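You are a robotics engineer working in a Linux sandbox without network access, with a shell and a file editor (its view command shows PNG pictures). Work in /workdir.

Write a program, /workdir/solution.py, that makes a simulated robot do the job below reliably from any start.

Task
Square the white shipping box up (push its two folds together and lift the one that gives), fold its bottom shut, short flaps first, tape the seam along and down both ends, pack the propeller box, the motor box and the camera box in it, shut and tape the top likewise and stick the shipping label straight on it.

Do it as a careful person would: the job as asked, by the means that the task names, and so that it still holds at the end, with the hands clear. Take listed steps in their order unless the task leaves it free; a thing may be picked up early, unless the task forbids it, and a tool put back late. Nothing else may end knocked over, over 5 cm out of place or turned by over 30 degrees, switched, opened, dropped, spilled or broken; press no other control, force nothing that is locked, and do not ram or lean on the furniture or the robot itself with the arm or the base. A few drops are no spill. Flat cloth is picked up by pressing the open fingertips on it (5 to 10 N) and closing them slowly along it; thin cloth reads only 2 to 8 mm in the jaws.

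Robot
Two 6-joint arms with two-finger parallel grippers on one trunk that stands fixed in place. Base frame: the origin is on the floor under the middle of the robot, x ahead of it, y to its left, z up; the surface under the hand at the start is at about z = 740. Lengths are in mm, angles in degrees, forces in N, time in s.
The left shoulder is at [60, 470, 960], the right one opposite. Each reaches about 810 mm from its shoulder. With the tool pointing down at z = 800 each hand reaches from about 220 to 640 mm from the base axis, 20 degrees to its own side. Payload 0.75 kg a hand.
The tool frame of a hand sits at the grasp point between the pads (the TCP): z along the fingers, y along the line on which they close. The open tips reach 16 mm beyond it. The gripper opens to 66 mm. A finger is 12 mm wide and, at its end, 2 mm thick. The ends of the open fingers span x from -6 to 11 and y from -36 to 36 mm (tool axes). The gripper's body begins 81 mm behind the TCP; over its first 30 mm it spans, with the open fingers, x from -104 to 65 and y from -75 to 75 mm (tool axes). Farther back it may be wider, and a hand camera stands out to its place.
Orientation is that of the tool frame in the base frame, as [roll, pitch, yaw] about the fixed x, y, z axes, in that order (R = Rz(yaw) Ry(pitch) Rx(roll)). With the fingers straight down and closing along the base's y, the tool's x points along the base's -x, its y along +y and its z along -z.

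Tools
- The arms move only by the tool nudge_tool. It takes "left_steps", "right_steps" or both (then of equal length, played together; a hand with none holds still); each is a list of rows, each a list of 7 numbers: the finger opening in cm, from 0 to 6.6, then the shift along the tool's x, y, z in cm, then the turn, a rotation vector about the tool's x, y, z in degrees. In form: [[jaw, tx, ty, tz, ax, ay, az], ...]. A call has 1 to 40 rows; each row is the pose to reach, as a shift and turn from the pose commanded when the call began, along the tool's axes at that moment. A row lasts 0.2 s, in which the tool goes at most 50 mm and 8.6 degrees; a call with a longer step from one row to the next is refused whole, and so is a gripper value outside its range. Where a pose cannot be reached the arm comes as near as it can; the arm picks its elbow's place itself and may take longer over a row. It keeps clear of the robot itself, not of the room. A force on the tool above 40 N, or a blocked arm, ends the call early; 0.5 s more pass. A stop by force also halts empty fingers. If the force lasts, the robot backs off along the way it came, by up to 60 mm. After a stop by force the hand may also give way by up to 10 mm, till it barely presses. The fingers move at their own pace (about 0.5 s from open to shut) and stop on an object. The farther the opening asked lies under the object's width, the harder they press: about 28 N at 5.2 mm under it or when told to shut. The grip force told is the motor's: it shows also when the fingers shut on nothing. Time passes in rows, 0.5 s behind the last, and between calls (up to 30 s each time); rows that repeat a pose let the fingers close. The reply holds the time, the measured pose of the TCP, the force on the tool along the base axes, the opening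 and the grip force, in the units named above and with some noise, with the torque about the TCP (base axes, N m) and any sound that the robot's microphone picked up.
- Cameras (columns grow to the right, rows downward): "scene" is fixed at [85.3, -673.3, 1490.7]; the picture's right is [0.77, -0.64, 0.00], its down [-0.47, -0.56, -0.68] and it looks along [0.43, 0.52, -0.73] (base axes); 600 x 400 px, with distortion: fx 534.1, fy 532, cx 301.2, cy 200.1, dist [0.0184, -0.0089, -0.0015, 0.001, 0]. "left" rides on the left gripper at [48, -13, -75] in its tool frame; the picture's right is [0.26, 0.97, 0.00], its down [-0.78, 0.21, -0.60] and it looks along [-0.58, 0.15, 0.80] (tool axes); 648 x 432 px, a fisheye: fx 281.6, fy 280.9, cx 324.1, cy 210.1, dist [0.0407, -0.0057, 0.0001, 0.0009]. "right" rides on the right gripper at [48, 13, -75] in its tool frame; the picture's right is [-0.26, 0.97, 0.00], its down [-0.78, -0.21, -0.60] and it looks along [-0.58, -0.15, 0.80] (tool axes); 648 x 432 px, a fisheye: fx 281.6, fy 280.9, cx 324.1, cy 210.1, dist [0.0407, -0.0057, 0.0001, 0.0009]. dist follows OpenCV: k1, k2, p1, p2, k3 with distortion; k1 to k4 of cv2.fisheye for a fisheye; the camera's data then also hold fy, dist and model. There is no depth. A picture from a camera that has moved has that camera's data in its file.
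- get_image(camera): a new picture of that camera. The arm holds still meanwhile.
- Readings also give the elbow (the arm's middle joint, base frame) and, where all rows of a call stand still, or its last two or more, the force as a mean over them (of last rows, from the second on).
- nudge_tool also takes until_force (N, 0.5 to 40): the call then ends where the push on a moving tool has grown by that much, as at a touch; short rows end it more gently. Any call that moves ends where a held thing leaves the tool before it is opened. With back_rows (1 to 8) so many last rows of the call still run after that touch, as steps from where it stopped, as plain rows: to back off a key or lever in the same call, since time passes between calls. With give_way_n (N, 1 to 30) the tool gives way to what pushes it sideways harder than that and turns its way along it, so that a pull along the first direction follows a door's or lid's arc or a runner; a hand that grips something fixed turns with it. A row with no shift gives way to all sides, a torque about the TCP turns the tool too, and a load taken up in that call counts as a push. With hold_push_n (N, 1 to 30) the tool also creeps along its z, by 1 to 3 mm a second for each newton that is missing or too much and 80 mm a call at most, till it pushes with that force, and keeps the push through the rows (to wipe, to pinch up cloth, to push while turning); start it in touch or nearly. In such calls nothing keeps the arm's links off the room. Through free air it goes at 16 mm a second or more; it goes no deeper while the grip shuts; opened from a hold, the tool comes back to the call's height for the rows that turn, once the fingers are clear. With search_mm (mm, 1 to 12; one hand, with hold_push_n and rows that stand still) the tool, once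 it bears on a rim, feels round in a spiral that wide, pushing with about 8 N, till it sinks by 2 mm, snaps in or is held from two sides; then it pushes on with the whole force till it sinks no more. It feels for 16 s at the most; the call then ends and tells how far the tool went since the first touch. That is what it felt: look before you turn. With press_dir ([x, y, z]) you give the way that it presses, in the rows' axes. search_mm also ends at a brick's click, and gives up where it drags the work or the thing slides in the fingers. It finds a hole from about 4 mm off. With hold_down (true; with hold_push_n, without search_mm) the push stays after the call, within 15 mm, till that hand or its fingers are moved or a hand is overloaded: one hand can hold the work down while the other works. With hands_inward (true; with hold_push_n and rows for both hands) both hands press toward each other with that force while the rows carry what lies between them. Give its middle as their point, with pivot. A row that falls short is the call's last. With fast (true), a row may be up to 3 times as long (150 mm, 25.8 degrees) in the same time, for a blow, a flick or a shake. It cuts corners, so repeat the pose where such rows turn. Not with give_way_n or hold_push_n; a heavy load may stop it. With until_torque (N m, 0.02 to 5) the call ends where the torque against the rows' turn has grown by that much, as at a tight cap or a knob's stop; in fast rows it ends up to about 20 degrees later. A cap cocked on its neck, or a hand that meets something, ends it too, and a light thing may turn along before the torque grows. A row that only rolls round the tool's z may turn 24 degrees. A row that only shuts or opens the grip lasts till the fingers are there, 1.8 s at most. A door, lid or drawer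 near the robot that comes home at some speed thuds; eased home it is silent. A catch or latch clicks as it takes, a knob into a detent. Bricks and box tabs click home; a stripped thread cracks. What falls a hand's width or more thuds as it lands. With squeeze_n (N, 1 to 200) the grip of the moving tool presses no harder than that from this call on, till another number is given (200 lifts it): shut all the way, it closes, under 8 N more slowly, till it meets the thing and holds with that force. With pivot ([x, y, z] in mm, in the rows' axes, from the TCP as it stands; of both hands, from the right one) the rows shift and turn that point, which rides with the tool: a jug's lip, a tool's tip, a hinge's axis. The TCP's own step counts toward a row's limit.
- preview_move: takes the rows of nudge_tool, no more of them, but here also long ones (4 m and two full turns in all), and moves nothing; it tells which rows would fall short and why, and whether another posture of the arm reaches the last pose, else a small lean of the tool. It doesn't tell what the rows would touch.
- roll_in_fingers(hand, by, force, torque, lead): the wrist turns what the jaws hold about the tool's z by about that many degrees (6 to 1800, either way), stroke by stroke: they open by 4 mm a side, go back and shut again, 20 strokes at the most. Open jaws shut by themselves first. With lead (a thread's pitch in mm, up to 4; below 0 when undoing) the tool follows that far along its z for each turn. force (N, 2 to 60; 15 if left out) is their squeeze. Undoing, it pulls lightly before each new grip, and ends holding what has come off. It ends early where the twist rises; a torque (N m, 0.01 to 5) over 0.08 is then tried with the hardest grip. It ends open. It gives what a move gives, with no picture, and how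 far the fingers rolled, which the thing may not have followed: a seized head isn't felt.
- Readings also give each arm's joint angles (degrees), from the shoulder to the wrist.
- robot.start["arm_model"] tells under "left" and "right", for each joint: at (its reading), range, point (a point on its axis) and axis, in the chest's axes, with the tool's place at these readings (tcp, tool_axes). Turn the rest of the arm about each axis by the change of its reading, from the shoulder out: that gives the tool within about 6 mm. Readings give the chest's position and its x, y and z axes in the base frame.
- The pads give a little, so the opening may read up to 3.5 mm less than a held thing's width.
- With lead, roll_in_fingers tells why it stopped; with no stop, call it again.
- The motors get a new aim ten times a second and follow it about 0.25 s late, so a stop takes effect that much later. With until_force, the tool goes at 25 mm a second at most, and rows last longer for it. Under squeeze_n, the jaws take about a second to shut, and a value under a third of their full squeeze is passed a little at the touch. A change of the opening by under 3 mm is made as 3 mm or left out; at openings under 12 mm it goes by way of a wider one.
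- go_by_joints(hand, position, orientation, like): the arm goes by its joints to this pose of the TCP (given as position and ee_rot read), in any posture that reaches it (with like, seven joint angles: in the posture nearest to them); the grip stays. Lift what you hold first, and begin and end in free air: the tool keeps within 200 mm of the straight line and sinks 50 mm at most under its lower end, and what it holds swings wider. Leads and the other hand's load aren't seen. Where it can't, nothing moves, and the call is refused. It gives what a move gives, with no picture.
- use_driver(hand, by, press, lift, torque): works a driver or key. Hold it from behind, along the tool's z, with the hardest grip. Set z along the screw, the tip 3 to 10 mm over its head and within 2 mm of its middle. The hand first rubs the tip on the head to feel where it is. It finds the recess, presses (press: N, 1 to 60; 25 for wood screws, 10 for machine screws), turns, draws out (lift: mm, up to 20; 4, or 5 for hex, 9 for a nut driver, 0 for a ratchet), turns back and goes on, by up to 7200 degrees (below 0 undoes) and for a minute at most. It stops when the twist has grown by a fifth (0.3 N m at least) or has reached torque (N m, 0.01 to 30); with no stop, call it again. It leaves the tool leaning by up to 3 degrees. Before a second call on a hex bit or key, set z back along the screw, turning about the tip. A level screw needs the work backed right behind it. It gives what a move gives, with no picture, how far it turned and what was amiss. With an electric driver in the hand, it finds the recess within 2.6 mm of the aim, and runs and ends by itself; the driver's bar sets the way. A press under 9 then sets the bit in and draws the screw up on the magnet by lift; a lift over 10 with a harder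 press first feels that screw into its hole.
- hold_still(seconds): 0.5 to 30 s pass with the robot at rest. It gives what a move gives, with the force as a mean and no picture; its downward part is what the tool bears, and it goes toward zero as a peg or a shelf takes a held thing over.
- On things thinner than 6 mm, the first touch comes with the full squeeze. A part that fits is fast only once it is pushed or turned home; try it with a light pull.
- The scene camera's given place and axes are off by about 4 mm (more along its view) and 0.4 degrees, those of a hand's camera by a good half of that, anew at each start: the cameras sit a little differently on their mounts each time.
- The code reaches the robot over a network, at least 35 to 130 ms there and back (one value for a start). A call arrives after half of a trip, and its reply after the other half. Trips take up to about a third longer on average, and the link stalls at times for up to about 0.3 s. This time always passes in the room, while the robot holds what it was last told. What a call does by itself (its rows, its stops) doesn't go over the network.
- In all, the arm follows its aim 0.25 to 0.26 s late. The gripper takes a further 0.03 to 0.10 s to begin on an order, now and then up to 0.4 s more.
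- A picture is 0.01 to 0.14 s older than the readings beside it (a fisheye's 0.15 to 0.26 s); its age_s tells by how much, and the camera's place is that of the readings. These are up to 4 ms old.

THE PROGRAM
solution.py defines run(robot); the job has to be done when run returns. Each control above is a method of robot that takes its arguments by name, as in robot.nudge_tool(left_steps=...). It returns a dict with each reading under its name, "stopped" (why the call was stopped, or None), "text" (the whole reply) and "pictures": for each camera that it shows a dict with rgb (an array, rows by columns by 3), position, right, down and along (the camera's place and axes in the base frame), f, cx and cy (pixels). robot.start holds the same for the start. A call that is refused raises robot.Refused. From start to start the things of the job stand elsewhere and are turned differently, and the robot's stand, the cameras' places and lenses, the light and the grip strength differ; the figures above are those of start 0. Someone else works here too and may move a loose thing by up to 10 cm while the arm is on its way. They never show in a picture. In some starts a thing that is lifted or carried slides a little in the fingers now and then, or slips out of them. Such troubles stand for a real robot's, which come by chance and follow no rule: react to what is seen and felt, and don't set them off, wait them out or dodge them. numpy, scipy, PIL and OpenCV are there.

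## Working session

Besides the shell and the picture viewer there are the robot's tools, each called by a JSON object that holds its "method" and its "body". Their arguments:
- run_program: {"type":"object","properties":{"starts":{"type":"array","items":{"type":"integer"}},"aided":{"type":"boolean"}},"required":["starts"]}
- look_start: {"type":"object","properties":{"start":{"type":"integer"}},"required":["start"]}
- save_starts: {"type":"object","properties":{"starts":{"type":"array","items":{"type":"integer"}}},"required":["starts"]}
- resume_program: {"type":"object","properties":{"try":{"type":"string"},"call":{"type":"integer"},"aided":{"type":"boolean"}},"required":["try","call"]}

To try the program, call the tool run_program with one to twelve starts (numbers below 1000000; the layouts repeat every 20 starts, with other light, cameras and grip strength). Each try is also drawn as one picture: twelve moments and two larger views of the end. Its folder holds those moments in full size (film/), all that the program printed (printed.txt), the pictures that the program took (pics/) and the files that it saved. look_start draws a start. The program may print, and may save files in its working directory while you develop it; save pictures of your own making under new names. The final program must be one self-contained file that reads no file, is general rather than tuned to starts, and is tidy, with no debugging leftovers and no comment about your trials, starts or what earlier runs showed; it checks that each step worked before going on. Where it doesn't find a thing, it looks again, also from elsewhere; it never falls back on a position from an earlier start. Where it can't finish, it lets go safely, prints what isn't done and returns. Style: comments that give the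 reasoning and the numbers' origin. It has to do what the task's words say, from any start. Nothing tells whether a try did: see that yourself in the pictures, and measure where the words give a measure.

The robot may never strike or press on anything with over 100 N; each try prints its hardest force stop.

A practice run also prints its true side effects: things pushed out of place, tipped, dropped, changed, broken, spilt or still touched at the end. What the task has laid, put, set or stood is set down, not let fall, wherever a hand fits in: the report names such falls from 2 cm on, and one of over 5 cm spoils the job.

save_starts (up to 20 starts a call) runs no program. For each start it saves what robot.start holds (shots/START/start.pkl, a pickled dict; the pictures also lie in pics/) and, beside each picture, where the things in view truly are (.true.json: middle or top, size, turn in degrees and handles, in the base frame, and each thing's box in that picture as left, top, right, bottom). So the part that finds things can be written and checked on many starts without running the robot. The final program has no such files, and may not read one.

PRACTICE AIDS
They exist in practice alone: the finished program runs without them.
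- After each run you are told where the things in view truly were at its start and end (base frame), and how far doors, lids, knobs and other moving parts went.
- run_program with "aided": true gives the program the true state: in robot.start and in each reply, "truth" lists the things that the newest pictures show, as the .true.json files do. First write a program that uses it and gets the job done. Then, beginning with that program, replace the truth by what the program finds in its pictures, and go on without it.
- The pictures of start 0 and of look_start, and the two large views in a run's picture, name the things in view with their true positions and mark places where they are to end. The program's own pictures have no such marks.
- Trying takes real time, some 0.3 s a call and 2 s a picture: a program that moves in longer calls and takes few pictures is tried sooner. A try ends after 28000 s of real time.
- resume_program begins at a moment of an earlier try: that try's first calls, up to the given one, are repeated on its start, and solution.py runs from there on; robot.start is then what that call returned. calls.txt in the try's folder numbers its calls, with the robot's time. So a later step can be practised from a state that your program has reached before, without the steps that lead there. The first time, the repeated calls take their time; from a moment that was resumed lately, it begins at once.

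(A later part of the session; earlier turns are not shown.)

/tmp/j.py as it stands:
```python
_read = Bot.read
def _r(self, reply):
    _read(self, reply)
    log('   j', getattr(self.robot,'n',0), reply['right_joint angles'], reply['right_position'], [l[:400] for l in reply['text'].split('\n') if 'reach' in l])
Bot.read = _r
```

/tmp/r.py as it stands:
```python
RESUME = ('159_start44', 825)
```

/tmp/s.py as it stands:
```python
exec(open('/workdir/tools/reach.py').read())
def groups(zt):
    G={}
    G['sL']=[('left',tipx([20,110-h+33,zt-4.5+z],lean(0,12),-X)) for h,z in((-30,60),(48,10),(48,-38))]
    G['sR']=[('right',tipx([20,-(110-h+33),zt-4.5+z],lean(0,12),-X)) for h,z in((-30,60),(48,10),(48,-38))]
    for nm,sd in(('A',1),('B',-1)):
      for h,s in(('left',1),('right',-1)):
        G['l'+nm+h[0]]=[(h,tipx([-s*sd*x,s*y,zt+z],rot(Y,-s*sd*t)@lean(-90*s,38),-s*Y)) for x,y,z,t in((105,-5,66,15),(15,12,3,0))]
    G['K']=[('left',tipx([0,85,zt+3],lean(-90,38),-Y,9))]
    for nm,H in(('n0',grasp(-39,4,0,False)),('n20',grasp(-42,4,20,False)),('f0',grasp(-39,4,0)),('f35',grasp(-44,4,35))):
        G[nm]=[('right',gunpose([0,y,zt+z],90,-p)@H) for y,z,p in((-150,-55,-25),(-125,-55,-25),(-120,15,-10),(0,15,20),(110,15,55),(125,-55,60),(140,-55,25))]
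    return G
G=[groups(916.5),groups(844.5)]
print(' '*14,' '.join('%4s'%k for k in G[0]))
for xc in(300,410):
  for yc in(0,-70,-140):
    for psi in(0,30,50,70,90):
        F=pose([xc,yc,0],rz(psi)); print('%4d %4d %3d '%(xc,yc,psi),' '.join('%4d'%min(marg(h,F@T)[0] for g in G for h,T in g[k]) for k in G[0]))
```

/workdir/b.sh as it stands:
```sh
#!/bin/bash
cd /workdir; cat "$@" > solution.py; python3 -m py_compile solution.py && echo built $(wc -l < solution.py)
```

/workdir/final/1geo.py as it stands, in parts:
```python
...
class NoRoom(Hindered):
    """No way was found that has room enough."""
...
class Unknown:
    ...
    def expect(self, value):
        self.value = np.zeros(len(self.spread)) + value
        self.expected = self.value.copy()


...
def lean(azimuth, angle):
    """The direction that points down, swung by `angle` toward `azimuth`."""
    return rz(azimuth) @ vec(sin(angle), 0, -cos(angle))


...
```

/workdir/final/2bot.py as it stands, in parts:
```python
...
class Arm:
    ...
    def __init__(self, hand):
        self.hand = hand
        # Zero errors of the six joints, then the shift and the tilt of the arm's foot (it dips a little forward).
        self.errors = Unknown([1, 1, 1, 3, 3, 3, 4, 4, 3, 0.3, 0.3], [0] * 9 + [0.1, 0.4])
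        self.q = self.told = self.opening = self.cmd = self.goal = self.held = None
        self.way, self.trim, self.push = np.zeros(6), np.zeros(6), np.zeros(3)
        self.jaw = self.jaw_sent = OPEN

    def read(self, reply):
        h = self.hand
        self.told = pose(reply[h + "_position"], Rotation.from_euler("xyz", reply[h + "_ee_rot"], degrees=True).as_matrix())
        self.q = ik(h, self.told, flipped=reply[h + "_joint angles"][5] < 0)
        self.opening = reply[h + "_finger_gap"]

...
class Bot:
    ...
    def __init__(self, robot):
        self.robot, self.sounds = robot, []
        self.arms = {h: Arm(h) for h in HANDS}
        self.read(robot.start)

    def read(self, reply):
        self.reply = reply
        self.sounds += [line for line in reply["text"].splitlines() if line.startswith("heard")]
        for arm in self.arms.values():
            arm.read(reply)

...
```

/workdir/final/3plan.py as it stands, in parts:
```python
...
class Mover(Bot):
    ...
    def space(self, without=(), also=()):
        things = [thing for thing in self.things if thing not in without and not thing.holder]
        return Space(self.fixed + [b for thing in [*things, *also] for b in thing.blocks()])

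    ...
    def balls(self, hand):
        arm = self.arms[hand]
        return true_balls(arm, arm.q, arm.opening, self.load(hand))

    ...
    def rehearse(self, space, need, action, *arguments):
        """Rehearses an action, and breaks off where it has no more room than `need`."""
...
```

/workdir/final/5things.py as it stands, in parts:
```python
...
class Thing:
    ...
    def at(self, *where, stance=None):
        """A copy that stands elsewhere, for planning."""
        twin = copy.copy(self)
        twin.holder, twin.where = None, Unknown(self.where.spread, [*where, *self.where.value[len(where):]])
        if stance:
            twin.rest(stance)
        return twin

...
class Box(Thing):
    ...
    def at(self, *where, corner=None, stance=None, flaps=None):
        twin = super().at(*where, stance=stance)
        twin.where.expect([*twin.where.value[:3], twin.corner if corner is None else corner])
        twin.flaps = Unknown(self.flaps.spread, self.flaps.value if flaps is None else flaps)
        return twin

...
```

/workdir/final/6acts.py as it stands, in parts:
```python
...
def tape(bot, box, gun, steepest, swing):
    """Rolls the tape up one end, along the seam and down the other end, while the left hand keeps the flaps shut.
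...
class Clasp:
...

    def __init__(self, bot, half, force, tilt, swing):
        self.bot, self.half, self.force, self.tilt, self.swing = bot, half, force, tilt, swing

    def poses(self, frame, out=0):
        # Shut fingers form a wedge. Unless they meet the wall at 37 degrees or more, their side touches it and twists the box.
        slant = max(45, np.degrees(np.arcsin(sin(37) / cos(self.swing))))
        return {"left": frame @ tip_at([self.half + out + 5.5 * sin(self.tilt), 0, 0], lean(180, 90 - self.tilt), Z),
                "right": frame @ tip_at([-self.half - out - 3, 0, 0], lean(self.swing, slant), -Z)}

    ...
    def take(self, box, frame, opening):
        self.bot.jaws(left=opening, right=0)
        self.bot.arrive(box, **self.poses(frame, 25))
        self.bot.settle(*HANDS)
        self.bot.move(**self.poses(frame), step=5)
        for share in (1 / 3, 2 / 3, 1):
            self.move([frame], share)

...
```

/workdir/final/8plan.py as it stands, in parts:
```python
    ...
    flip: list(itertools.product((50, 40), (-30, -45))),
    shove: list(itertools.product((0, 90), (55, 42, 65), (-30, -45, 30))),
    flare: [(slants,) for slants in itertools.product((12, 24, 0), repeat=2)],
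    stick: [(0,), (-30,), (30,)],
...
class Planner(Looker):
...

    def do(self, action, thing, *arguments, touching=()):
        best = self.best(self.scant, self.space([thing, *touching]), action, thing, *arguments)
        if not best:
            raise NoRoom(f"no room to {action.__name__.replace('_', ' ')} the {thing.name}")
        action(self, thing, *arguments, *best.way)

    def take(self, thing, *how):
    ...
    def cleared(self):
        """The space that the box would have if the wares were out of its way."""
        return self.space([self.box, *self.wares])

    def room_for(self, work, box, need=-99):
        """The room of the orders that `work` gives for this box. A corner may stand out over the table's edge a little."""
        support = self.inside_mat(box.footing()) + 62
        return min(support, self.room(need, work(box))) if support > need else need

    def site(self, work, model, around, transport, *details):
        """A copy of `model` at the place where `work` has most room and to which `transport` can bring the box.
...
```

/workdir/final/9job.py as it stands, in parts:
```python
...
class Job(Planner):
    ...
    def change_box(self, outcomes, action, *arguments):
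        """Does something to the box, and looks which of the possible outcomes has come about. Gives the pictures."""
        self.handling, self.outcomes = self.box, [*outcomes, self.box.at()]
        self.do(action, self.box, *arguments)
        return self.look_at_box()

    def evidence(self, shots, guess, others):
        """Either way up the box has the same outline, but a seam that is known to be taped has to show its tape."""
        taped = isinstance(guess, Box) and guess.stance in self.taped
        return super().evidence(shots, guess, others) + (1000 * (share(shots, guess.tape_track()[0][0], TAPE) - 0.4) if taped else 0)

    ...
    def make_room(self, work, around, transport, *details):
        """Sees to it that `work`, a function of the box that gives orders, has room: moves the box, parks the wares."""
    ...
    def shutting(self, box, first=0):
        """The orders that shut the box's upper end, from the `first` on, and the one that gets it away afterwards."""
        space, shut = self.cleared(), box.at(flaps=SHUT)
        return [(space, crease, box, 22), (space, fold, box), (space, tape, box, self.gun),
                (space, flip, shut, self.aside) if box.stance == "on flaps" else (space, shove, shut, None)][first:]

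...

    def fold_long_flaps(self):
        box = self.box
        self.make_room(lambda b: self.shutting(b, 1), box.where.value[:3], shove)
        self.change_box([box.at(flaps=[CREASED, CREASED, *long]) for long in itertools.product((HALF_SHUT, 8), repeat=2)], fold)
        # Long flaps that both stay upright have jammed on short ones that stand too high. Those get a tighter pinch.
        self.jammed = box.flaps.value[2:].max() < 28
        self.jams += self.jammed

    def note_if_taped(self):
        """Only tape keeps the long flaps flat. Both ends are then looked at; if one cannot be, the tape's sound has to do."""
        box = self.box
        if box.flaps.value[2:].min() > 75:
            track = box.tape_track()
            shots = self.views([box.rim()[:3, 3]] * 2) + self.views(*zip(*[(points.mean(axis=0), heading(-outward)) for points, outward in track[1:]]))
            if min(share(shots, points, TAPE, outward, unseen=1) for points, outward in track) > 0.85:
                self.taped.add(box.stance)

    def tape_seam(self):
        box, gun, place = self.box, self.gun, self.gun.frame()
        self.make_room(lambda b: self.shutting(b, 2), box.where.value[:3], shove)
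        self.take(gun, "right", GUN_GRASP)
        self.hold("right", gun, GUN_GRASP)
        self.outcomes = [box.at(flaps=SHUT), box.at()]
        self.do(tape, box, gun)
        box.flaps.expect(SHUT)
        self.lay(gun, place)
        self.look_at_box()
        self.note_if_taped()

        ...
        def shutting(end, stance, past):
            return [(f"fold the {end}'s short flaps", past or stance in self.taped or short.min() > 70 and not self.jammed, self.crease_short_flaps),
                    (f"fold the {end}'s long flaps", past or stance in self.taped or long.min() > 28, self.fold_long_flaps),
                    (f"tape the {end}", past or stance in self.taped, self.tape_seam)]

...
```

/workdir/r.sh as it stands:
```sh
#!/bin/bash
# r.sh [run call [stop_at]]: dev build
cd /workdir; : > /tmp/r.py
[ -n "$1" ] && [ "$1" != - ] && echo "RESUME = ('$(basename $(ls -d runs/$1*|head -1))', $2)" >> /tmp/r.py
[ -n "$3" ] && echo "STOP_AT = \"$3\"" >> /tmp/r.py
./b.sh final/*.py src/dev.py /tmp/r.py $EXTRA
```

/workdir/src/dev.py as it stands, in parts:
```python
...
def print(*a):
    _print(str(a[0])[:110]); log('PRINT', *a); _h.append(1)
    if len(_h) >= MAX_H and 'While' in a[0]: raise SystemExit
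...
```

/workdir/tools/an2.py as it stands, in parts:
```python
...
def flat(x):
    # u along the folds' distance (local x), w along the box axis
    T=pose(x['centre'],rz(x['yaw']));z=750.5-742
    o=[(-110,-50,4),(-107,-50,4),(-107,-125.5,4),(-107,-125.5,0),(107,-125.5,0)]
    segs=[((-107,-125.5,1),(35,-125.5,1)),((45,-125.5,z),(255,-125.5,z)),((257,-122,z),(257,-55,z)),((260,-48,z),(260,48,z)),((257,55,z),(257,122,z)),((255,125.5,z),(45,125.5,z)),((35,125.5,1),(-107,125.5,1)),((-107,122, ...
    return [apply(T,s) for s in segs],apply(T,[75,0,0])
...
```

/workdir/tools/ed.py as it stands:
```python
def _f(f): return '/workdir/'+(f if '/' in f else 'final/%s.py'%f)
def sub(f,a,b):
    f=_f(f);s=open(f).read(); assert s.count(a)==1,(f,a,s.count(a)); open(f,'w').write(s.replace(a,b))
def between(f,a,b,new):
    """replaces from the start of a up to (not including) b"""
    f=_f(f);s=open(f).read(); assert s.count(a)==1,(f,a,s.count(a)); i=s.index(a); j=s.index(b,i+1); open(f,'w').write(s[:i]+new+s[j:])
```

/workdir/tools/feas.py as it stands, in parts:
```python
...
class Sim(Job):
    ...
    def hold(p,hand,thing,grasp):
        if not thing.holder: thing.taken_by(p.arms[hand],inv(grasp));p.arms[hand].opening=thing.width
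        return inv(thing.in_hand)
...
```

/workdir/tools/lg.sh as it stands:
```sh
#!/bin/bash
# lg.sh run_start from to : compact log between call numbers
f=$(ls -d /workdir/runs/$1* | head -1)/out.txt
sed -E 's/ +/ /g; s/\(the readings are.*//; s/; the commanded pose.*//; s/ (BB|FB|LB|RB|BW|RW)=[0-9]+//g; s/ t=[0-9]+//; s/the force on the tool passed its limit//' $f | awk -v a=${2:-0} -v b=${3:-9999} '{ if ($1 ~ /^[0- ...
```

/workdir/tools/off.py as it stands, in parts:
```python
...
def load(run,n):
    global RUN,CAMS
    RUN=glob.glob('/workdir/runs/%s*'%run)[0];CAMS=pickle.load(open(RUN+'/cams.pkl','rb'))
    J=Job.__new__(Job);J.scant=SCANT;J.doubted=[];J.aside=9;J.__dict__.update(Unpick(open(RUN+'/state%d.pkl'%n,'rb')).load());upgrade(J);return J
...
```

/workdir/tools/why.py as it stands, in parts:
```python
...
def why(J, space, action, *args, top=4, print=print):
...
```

View /workdir/v/m.png

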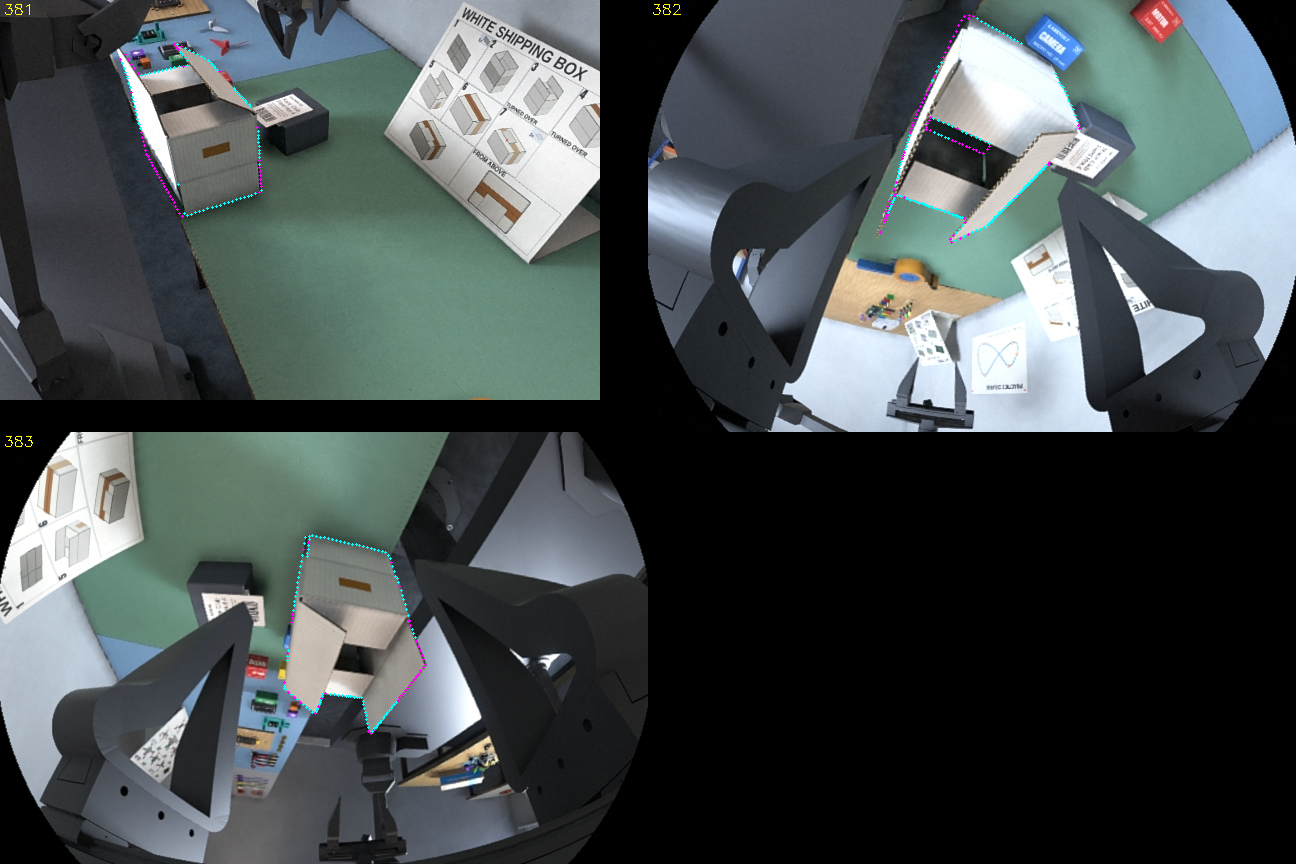

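```bash
cd /workdir && python3 - <<'E'
exec(open('/workdir/tools/ed.py').read())
sub('9job','''        """Either way up the box has the same outline, but a seam that is known to be taped has to show its tape."""
        taped = isinstance(guess, Box) and guess.stance in self.taped
''','''        """Either way up the box has the same outline, but a seam that is shut or known to be taped has to show its tape."""
        taped = isinstance(guess, Box) and (guess.stance in self.taped or guess.is_shut())
''')
sub('9job','''        """Only tape keeps the long flaps flat. Both ends are then looked at; if one cannot be, the tape's sound has to do."""
        box = self.box
        if box.flaps.value[2:].min() > 75:
''','''        """Looks at the seam and at both ends of a shut box; if an end cannot be seen, the tape's sound has to do."""
        box = self.box
        if box.is_shut():
''')
sub('9job','''        self.take(gun, "right", GUN_GRASP)
        self.hold("right", gun, GUN_GRASP)
        self.outcomes = [box.at(flaps=SHUT), box.at()]
''','''        # The gun is taken only if there is room to use it.
        self.way(tape, box, gun)
        self.take(gun, "right", GUN_GRASP)
        self.hold("right", gun, GUN_GRASP)
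        self.outcomes = [box.at(flaps=SHUT), *self.folded(box)]
''')
sub('9job','''    def fold_long_flaps(self):
        box = self.box
        self.make_room(lambda b: self.shutting(b, 1), box.where.value[:3], shove)
        self.change_box([box.at(flaps=[CREASED, CREASED, *long]) for long in itertools.product((HALF_SHUT, 8), repeat=2)], fold)
''','''    @staticmethod
    def folded(box):
        """Each long flap either stays half shut or has not been creased."""
        return [box.at(flaps=[CREASED, CREASED, *long]) for long in itertools.product((HALF_SHUT, 8), repeat=2)]

    def fold_long_flaps(self):
        box = self.box
        self.make_room(lambda b: self.shutting(b, 1), box.where.value[:3], shove)
        self.change_box(self.folded(box), fold)
''')
sub('8plan','''    def do(self, action, thing, *arguments, touching=()):
        best = self.best(self.scant, self.space([thing, *touching]), action, thing, *arguments)
        if not best:
            raise NoRoom(f"no room to {action.__name__.replace('_', ' ')} the {thing.name}")
        action(self, thing, *arguments, *best.way)
''','''    def way(self, action, thing, *arguments, touching=()):
        best = self.best(self.scant, self.space([thing, *touching]), action, thing, *arguments)
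        if not best:
            raise NoRoom(f"no room to {action.__name__.replace('_', ' ')} the {thing.name}")
        return best.way

    def do(self, action, thing, *arguments, touching=()):
        action(self, thing, *arguments, *self.way(action, thing, *arguments, touching=touching))
''')
E
sed -n '/^class Box/,/^class Gun/p' final/5things.py
```

```text
class Box(Thing):
    """The shipping box. Its y runs along the long walls, its z along the tube, toward the flaps that are worked on.

    `where` also holds the corner angle (0 flat, 90 square), `flaps` the angles (0 upright, 90 shut) of those flaps at
    +y, -y, +x and -x. It lies on the long wall at -x, stands on its open top flaps, or stands on its shut bottom.
    """

    region = (200, 600), (-330, 100)
    shapes = [(part, WHITE) for length, hinge in zip((SHORT, SHORT, LONG, LONG), HINGES) for part in (
        cuboid([CARD, length, 2 * hinge], [CARD / 2, 0, 0]), *[cuboid([CARD, length - 6, FLAP], [0, 0, FLAP / 2])] * 2)]

    def __init__(self):
        super().__init__("shipping box")
        self.where, self.flaps = Unknown([60, 60, 30, 10], [0, 0, 0, 2]), Unknown([3] * 4)
        self.stance = "lying"

    @property
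    def unknowns(self):
        return [self.where] if self.stance == "lying" else [self.where, self.flaps]

    @property
    def height(self):
        return TABLE + {"lying": CARD, "on flaps": LONG_HINGE + FLAP, "on bottom": LONG_HINGE + CARD / 2}[self.stance]

    @property
    def turns(self):
        return np.arange(-45, 46 if self.stance == "lying" else 135, 3)

    @property
    def shaded(self):
        return self.stance != "lying"

    @property
    def levels(self):
        return [(self.height + dz, WHITE) for dz in ((3 + SHORT / 2 * sin(self.corner - 2),) if self.stance == "lying" else (-40, 40))]

    @property
    def corner(self):
        return self.where.value[3]

    def ground(self):
        """On the table, under the middle of the tube or, while it lies, of the wall that it lies on."""
        x, y, turn = self.where.value[:3]
        return pose([x, y, TABLE], rz(turn))

    def frame(self):
        T = shifted(self.ground(), (self.height - TABLE) * Z)
        return T @ pose(R=ry(-90)) @ pose(rz(self.corner) @ (-SHORT / 2 * Y)) if self.stance == "lying" else T

    def rim(self):
        """Level with the hinges of the long flaps; shut, these lie with half their thickness above it."""
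        return self.frame() @ pose(LONG_HINGE * Z)

    def frames(self):
        middle, across = self.frame(), rz(self.corner) @ -Y
        walls = [pose(LONG / 2 * Y, rz(self.corner)), pose(-LONG / 2 * Y, rz(self.corner + 180)),
                 pose(SHORT / 2 * across), pose(-SHORT / 2 * across, rz(180))]
        below = rx(180) @ ry(-90 * (self.stance == "on bottom"))
        return [middle @ wall @ part for wall, hinge, angle in zip(walls, HINGES, self.flaps.value) for part in (
            np.eye(4), pose([CARD / 2, 0, hinge], ry(-angle)), pose([CARD / 2, 0, -hinge], below))]

    def blocks(self):
        return [(T @ pose(corners.mean(axis=0)), np.ptp(corners, axis=0) / 2) for T, (corners, _) in zip(self.frames(), self.shapes)]

    def balls(self):
        return np.vstack([moved(T, balls) for T, balls in zip(self.frames(), PANEL_BALLS)])

    def inner_points(self):
        """Points on the walls, well inside their edges."""
        spots = np.array([(CARD / 2, y, z) for y in np.linspace(-1, 1, 9) for z in np.linspace(-42, 42, 5)])
        return np.vstack([apply(T, spots * [1, length / 2 - 6, 1]) for T, length in zip(self.frames()[::3], (SHORT, SHORT, LONG, LONG))])

    def floor_points(self):
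        """Points inside the upright box, level with the tops of the wares."""
        return apply(self.ground(), [(x, y, 36) for x in range(-70, 71, 7) for y in range(-105, 106, 7)])

    def tape_track(self):
        """Points that the tape has to cover on the seam and on each end, with the normals there."""
        rim = self.rim()
        seam = apply(rim, [(x, y, CARD) for x in (-9, 9) for y in range(-104, 105, 8)]), rim[:3, 2]
        return [seam] + [(apply(rim, [(x, side * (LONG / 2 + CARD), z) for x in (-9, 9) for z in range(-40, -9, 5)]), side * rim[:3, 1]) for side in (1, -1)]

    def footing(self):
        """The corners on which it rests."""
        if self.stance == "lying":
            return apply(self.ground(), cuboid([2 * LONG_HINGE, LONG + SHORT, 0], [0, -SHORT / 2, 0]))
        return np.vstack([apply(T, [[0, -LONG / 2, 0], [0, LONG / 2, 0]]) for T in self.frames()[6::3]])

    def at(self, *where, corner=None, stance=None, flaps=None):
        twin = super().at(*where, stance=stance)
        twin.where.expect([*twin.where.value[:3], twin.corner if corner is None else corner])
        twin.flaps = Unknown(self.flaps.spread, self.flaps.value if flaps is None else flaps)
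        return twin

    def become(self, twin):
        super().become(twin)
        self.flaps.expect(twin.flaps.value)


PANEL_BALLS = [fill([block(corners.mean(axis=0), np.ptp(corners, axis=0))]) for corners, _ in Box.shapes]
```

```bash
cd /workdir && python3 - <<'E'
exec(open('/workdir/tools/ed.py').read())
sub('5things','''    def ground(self):
        """On the table, under the middle of the tube''','''    def is_shut(self):
        """Only tape keeps the long flaps this flat."""
        return self.flaps.value[2:].min() > 75

    def ground(self):
        """On the table, under the middle of the tube''')
sub('9job','self.way(tape, box, gun)\n','self.way(tape, box, gun, touching=[gun])\n')
E
cat > /tmp/a.py <<'E'
exec(open('/workdir/tools/off.py').read())
import time
J=load('145_start44',471)
box=J.box; box.flaps.expect([86,86,45,-6])
print(box.where.value,[w.where.value for w in J.wares],J.feeder.where.value)
sp=J.cleared()
for way in WAYS[shove]:
    r=J.rehearse(sp,-999,shove,box,None,*way); print(way,'%.0f'%r.room,end='; ')
print()
b=J.best(-200,sp,shove,box,None); why(J,sp,shove,box,None,*b.way)
for o in J.shutting(box,1):
    b=J.best(-300,*o); print(o[1].__name__, b and b.room)
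t=time.time(); th=J.site(lambda b:J.shutting(b,1),box,box.where.value[:3],shove); print(th and th.where.value, time.time()-t)
E
python3 /tmp/a.py
```

```text
[339.2  -1.5   4.2  87.5] [array([349.7, 280.5,   0.2]), array([469.6, 279.8,  -0.2]), array([380.3, 146.8,  -1.5])] [526.   36.1   9.6]
(0, 55, -30) -90; (0, 55, -45) -90; (0, 55, 30) -90; (0, 42, -30) -111; (0, 42, -45) -111; (0, 42, 30) -111; (0, 65, -30) -72; (0, 65, -45) -72; (0, 65, 30) -72; (90, 55, -30) 19; (90, 55, -45) -265; (90, 55, 30) 51; (90, 42, -30) 19; (90, 42, -45) -265; (90, 42, 30) 51; (90, 65, -30) 19; (90, 65, -45) -265; (90, 65, 30) 51; 
shove room 19
   19 right q5 [ 344. -126.  899.] [ 45.   7. 127.  78.  14. -96.]
   76 left q5 [330. 128. 896.] [ -41.   10.  119.  -47.   33. -100.]
   120 left body [330. 128. 896.] 26 [287. 137. 915.]
   121 left body read [330. 128. 896.] 26 [288. 137. 916.]
fold -9.945980498255608
tape -281.6970771289733
flip -97.274362809109
None 30.999194860458374
```

```bash
cd /workdir && cat > /tmp/a.py <<'E'
exec(open('/workdir/tools/off.py').read())
import time
J=load('145_start44',471)
box=J.box; box.flaps.expect([86,86,45,-6])
sp=J.cleared()
for place in [(365,-72,58),(387,-99,48),(360,-45,48),(339,-55,31)]:
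    there=box.at(*place)
    print(place,'work',J.room_for(lambda b:J.shutting(b,1),there), [ '%.0f'%J.rehearse(sp,-999,shove,box,there,*way).room for way in WAYS[shove][9:]])
    why(J,sp,shove,box,there,90,65,-30)
    print('  sweep', sp.gap(box.balls()), sp.gap(there.balls()), BODY.gap(box.balls()))
E
python3 /tmp/a.py
```

```text
(365, -72, 58) work 11.244110107421875 ['-231', '-264', '-231', '-165', '-264', '-165', '-248', '-264', '-248']
shove room -248
   -27 left q6 [286.  73. 910.] [-61.  10. 111.   2.  33. 177.]
   19 right q5 [ 344. -126.  902.] [ 45.   7. 127.  76.  14. -93.]
   66 right stretch [ 489. -155.  902.]
   69 left body read [235.   9. 901.] 24 [219. -26. 893.]
  sweep 51.02658359898156 33.8926757850322 67.60399008195706
(387, -99, 48) work -50.14264393711301 ['-241', '-264', '-241', '-120', '-264', '-120', '-253', '-264', '-253']
shove room -253
   -13 left q6 [300.  41. 910.] [-62.  16. 102.   4.  36. 172.]
   19 right q5 [ 344. -126.  902.] [ 45.   7. 127.  76.  14. -93.]
   89 left q5 [322. 108. 910.] [ -49.   10.  111.  -20.   38. -137.]
   90 left body read [273.   4. 901.] 25 [246. -27. 905.]
  sweep 51.02658359898156 46.56939608807398 67.60399008195706
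(360, -45, 48) work -13.539259753979536 ['-237', '-264', '-237', '-161', '-264', '-161', '-252', '-264', '-252']
shove room -252
   -12 left q6 [282.  77. 910.] [-62.   9. 112.   4.  33. 172.]
   19 right q5 [ 344. -126.  902.] [ 45.   7. 127.  76.  14. -93.]
   73 left body read [246.  58. 901.] 24 [225.  25. 894.]
   73 left body [246.  58. 901.] 24 [228.  27. 892.]
  sweep 51.02658359898156 26.13896043686495 67.60399008195706
(339, -55, 31) work -99 ['-249', '-264', '-249', '-176', '-264', '-176', '-258', '-264', '-258']
shove room -258
   -24 left q6 [282.  69. 910.] [ -61.   11.  110.   -2.   33. -176.]
   19 right q5 [ 344. -126.  902.] [ 45.   7. 127.  76.  14. -93.]
   77 left body [260.  77. 901.] 24 [234.  52. 892.]
   77 left body read [260.  77. 901.] 24 [232.  51. 894.]
  sweep 51.02658359898156 61.79124880020532 67.60399008195706
```

```bash
cd /workdir && python3 - <<'E'
exec(open('/workdir/tools/ed.py').read())
sub('6acts','''    def __init__(self, bot, half, force, tilt, swing):
        self.bot, self.half, self.force, self.tilt, self.swing = bot, half, force, tilt, swing
''','''    def __init__(self, bot, half, force, tilt, swing, facing=1):
        self.bot, self.half, self.force, self.tilt, self.swing, self.facing = bot, half, force, tilt, swing, facing
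''')
sub('6acts','lean(180, 90 - self.tilt), Z),','lean(180, 90 - self.tilt), self.facing * Z),')
sub('8plan','''    shove: list(itertools.product((0, 90), (55, 42, 65), (-30, -45, 30))),
''','''    shove: [(*way, facing) for facing in (1, -1) for way in itertools.product((0, 90), (55, 42, 65), (-30, -45, 30))],
''')
E
cat > /tmp/a.py <<'E'
exec(open('/workdir/tools/off.py').read())
import time
J=load('145_start44',471)
box=J.box; box.flaps.expect([86,86,45,-6])
sp=J.cleared()
t=time.time(); th=J.site(lambda b:J.shutting(b,1),box,box.where.value[:3],shove); print(th and th.where.value, time.time()-t)
b=J.best(-200,sp,shove,box,th); print(b.way,b.room)
J=load('159',740);box=J.box;sp=J.cleared()
print(['%s %.0f'%(w,J.rehearse(sp,-999,shove,box,box.at(384.5,-132,47.6),*w).room) for w in WAYS[shove][18:]])
E
python3 /tmp/a.py
```

```text
[374.5 -88.1  65.4  87.5] 29.717941284179688
(90, 55, -30, -1) 19.473621720257228
['(0, 55, -30, -1) -44', '(0, 55, -45, -1) -44', '(0, 55, 30, -1) -44', '(0, 42, -30, -1) -44', '(0, 42, -45, -1) -44', '(0, 42, 30, -1) -44', '(0, 65, -30, -1) -48', '(0, 65, -45, -1) -48', '(0, 65, 30, -1) -48', '(90, 55, -30, -1) 21', '(90, 55, -45, -1) 21', '(90, 55, 30, -1) -29', '(90, 42, -30, -1) -4', '(90, 42, -45, -1) -4', '(90, 42, 30, -1) -29', '(90, 65, -30, -1) 39', '(90, 65, -45, -1) 39', '(90, 65, 30, -1) -29']
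```

```bash
cd /workdir && echo "WAYS[shove] = [(90, 55, -30, -1)]" > /tmp/j.py && EXTRA="/tmp/j.py" ./r.sh 159 740
```

```text
built 2601
```

{"method": "resume_program", "body": {"try": "159_start44", "call": 740, "aided": true}}

```text
start 44: the program ran to its end; ended at 1432 s after 113 calls; force stops 0; side effects: none; picture: runs/162_start44/film.png
truly, at the start (base frame, mm): white shipping box middle [436.0, -221.0, 742.0], turned -79.0 degrees; propeller box middle [444.0, -9.0, 755.0], turned -91.0 degrees; white shipping box inside top [392.0, -229.0, 818.0], turned -79.0 degrees; motor box middle [323.0, -36.0, 760.0], turned -28.0 degrees; camera box middle [382.0, 144.0, 757.0], turned -2.0 degrees; shipping label middle [527.0, 34.0, 815.0], turned -80.0 degrees; white shipping box back bottom flap middle [376.0, -384.0, 751.0], turned to 0.0 degrees (shut 90.0, open 0.0); white shipping box back wall middle [464.0, -368.0, 751.0], turned to 178.0 degrees (shut 90.0, open 0.0); white shipping box right bottom flap middle [387.0, -418.0, 744.0], turned to -0.0 degrees (shut 90.0, open 0.0); label feeder middle [553.0, 38.0, 777.0], turned -80.0 degrees; white shipping box front bottom flap middle [349.0, -237.0, 742.0], turned to 0.0 degrees (shut 90.0, open 0.0); white shipping box right wall middle [470.0, -403.0, 744.0], turned to 2.0 degrees (shut 90.0, open 0.0); white shipping box left bottom flap middle [346.0, -202.0, 748.0], turned to 0.0 degrees (shut 90.0, open 0.0); white shipping box left wall middle [430.0, -186.0, 748.0], turned to 2.0 degrees (shut 90.0, open 0.0); white shipping box back top flap middle [551.0, -352.0, 751.0], turned to 0.0 degrees (shut 90.0, open 0.0); white shipping box right top flap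 middle [554.0, -387.0, 744.0], turned to -0.0 degrees (shut 90.0, open 0.0)
truly, at the end (base frame, mm): white shipping box middle [332.0, -190.0, 793.0], turned 135.0 degrees; shipping label middle [406.0, -109.0, 845.0], turned -133.0 degrees; nose camera middle [331.0, 480.0, 750.0], turned -90.0 degrees; purple flight controller middle [330.0, 550.0, 745.0], turned -90.0 degrees; green clip-in battery middle [430.0, 447.0, 754.0], turned -90.0 degrees; white shipping box front top flap middle [358.0, -163.0, 843.0], turned to 90.2 degrees (shut 90.0, open 0.0); top plate middle [433.0, 540.0, 747.0], turned -90.0 degrees; white shipping box left top flap middle [435.0, -186.0, 838.0], turned to 91.2 degrees (shut 90.0, open 0.0); white shipping box left wall middle [463.0, -212.0, 792.0], turned to 87.4 degrees (shut 90.0, open 0.0); speed controller deck middle [375.0, 660.0, 752.0], turned -90.0 degrees; blue tape gun middle [558.0, -546.0, 769.0], turned -4.0 degrees
truly, parts that move: white shipping box back bottom flap turns from 90 (shut) to 0 (open) degrees: 0 at the start, -1.5 to 90.4 on the way, 90 at the end; white shipping box back wall turns from 90 (shut) to 0 (open) degrees: 178 at the start, 48.3 to 178 on the way, 92.6 at the end; white shipping box right bottom flap turns from 90 (shut) to 0 (open) degrees: -0 at the start, -0.8 to 154.4 on the way, 89.7 at the end; white shipping box front bottom flap turns from 90 (shut) to 0 (open) degrees: 0 at the start, -1.5 to 90.4 on the way, 90 at the end; white shipping box right wall turns from 90 (shut) to 0 (open) degrees: 2 at the start, 2 to 131.7 on the way, 87.4 at the end; white shipping box left bottom flap turns from 90 (shut) to 0 (open) degrees: 0 at the start, -0.7 to 154.3 on the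 way, 89.7 at the end; white shipping box left wall turns from 90 (shut) to 0 (open) degrees: 2 at the start, 2 to 131.7 on the way, 87.4 at the end; white shipping box back top flap turns from 90 (shut) to 0 (open) degrees: 0 at the start, -65 to 90.3 on the way, 90.2 at the end
The box is packed, taped and labelled.
```

```bash
cd /workdir && W=170 tools/lg.sh 162_start44
```

```text
STEP 740 stick the label on cpu=1
 740 shove shippi room 21 (90, 55, -30, -1) [ 384.5 -132.1 47.6 92.6]
 768 look on bottom [ 381.9 -131. 44.9 92.6] fl [90. 90. 91. 90.] met 0.77 | off [-1. 3.5 0.2] yaw 135.0 tilt 90 BT=90 FT=90 LT=91 LW=88 RT=90
 768 peel label room 12 ()
 778 stick shippi room 41 (0,)
 share (5, 2, 8) 54 0.72
 820 look on bottom [ 382.2 -130. 45.4 92.6] fl [90. 90. 91. 90.] met 0.77 | off [-1.2 3. -0.8] yaw 135.0 tilt 90 BT=90 FT=90 LT=91 LW=87 RT=90
 share (5, 2, 8) 18 0.00
STEP 820 put the tape gun back cpu=4
 820 pick tape g room 77 ()
 835 put tape g room 85 ()
 836 hold tape gun [ 459.6 -695.6 847.3] 13.6 met 0.51 | off [ 5.6 3.4 21.3] yaw 13.0 tilt 24 moved [0.2 0. 6.8] [ 0. -9.3 0. ]
 838 hold tape gun [ 556.2 -544. 822.4] -3.0 met 0.77 | off [-0.8 3. 1.4] yaw -3.0 tilt 22 moved [-0.5 0. -8.5] [ 0. -21.6 0. ]
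 851 look tape gun [ 558.5 -542.1 769. ] -2.5 met 0.79 | off [0.5 3.9 0. ] yaw -4.0 tilt 0
PRINT The box is packed, taped and labelled.
END 853 cpu=4
```

```bash
cd /workdir && EXTRA="" ./r.sh && cp -r final final_bak20
```

```text
built 2599
```

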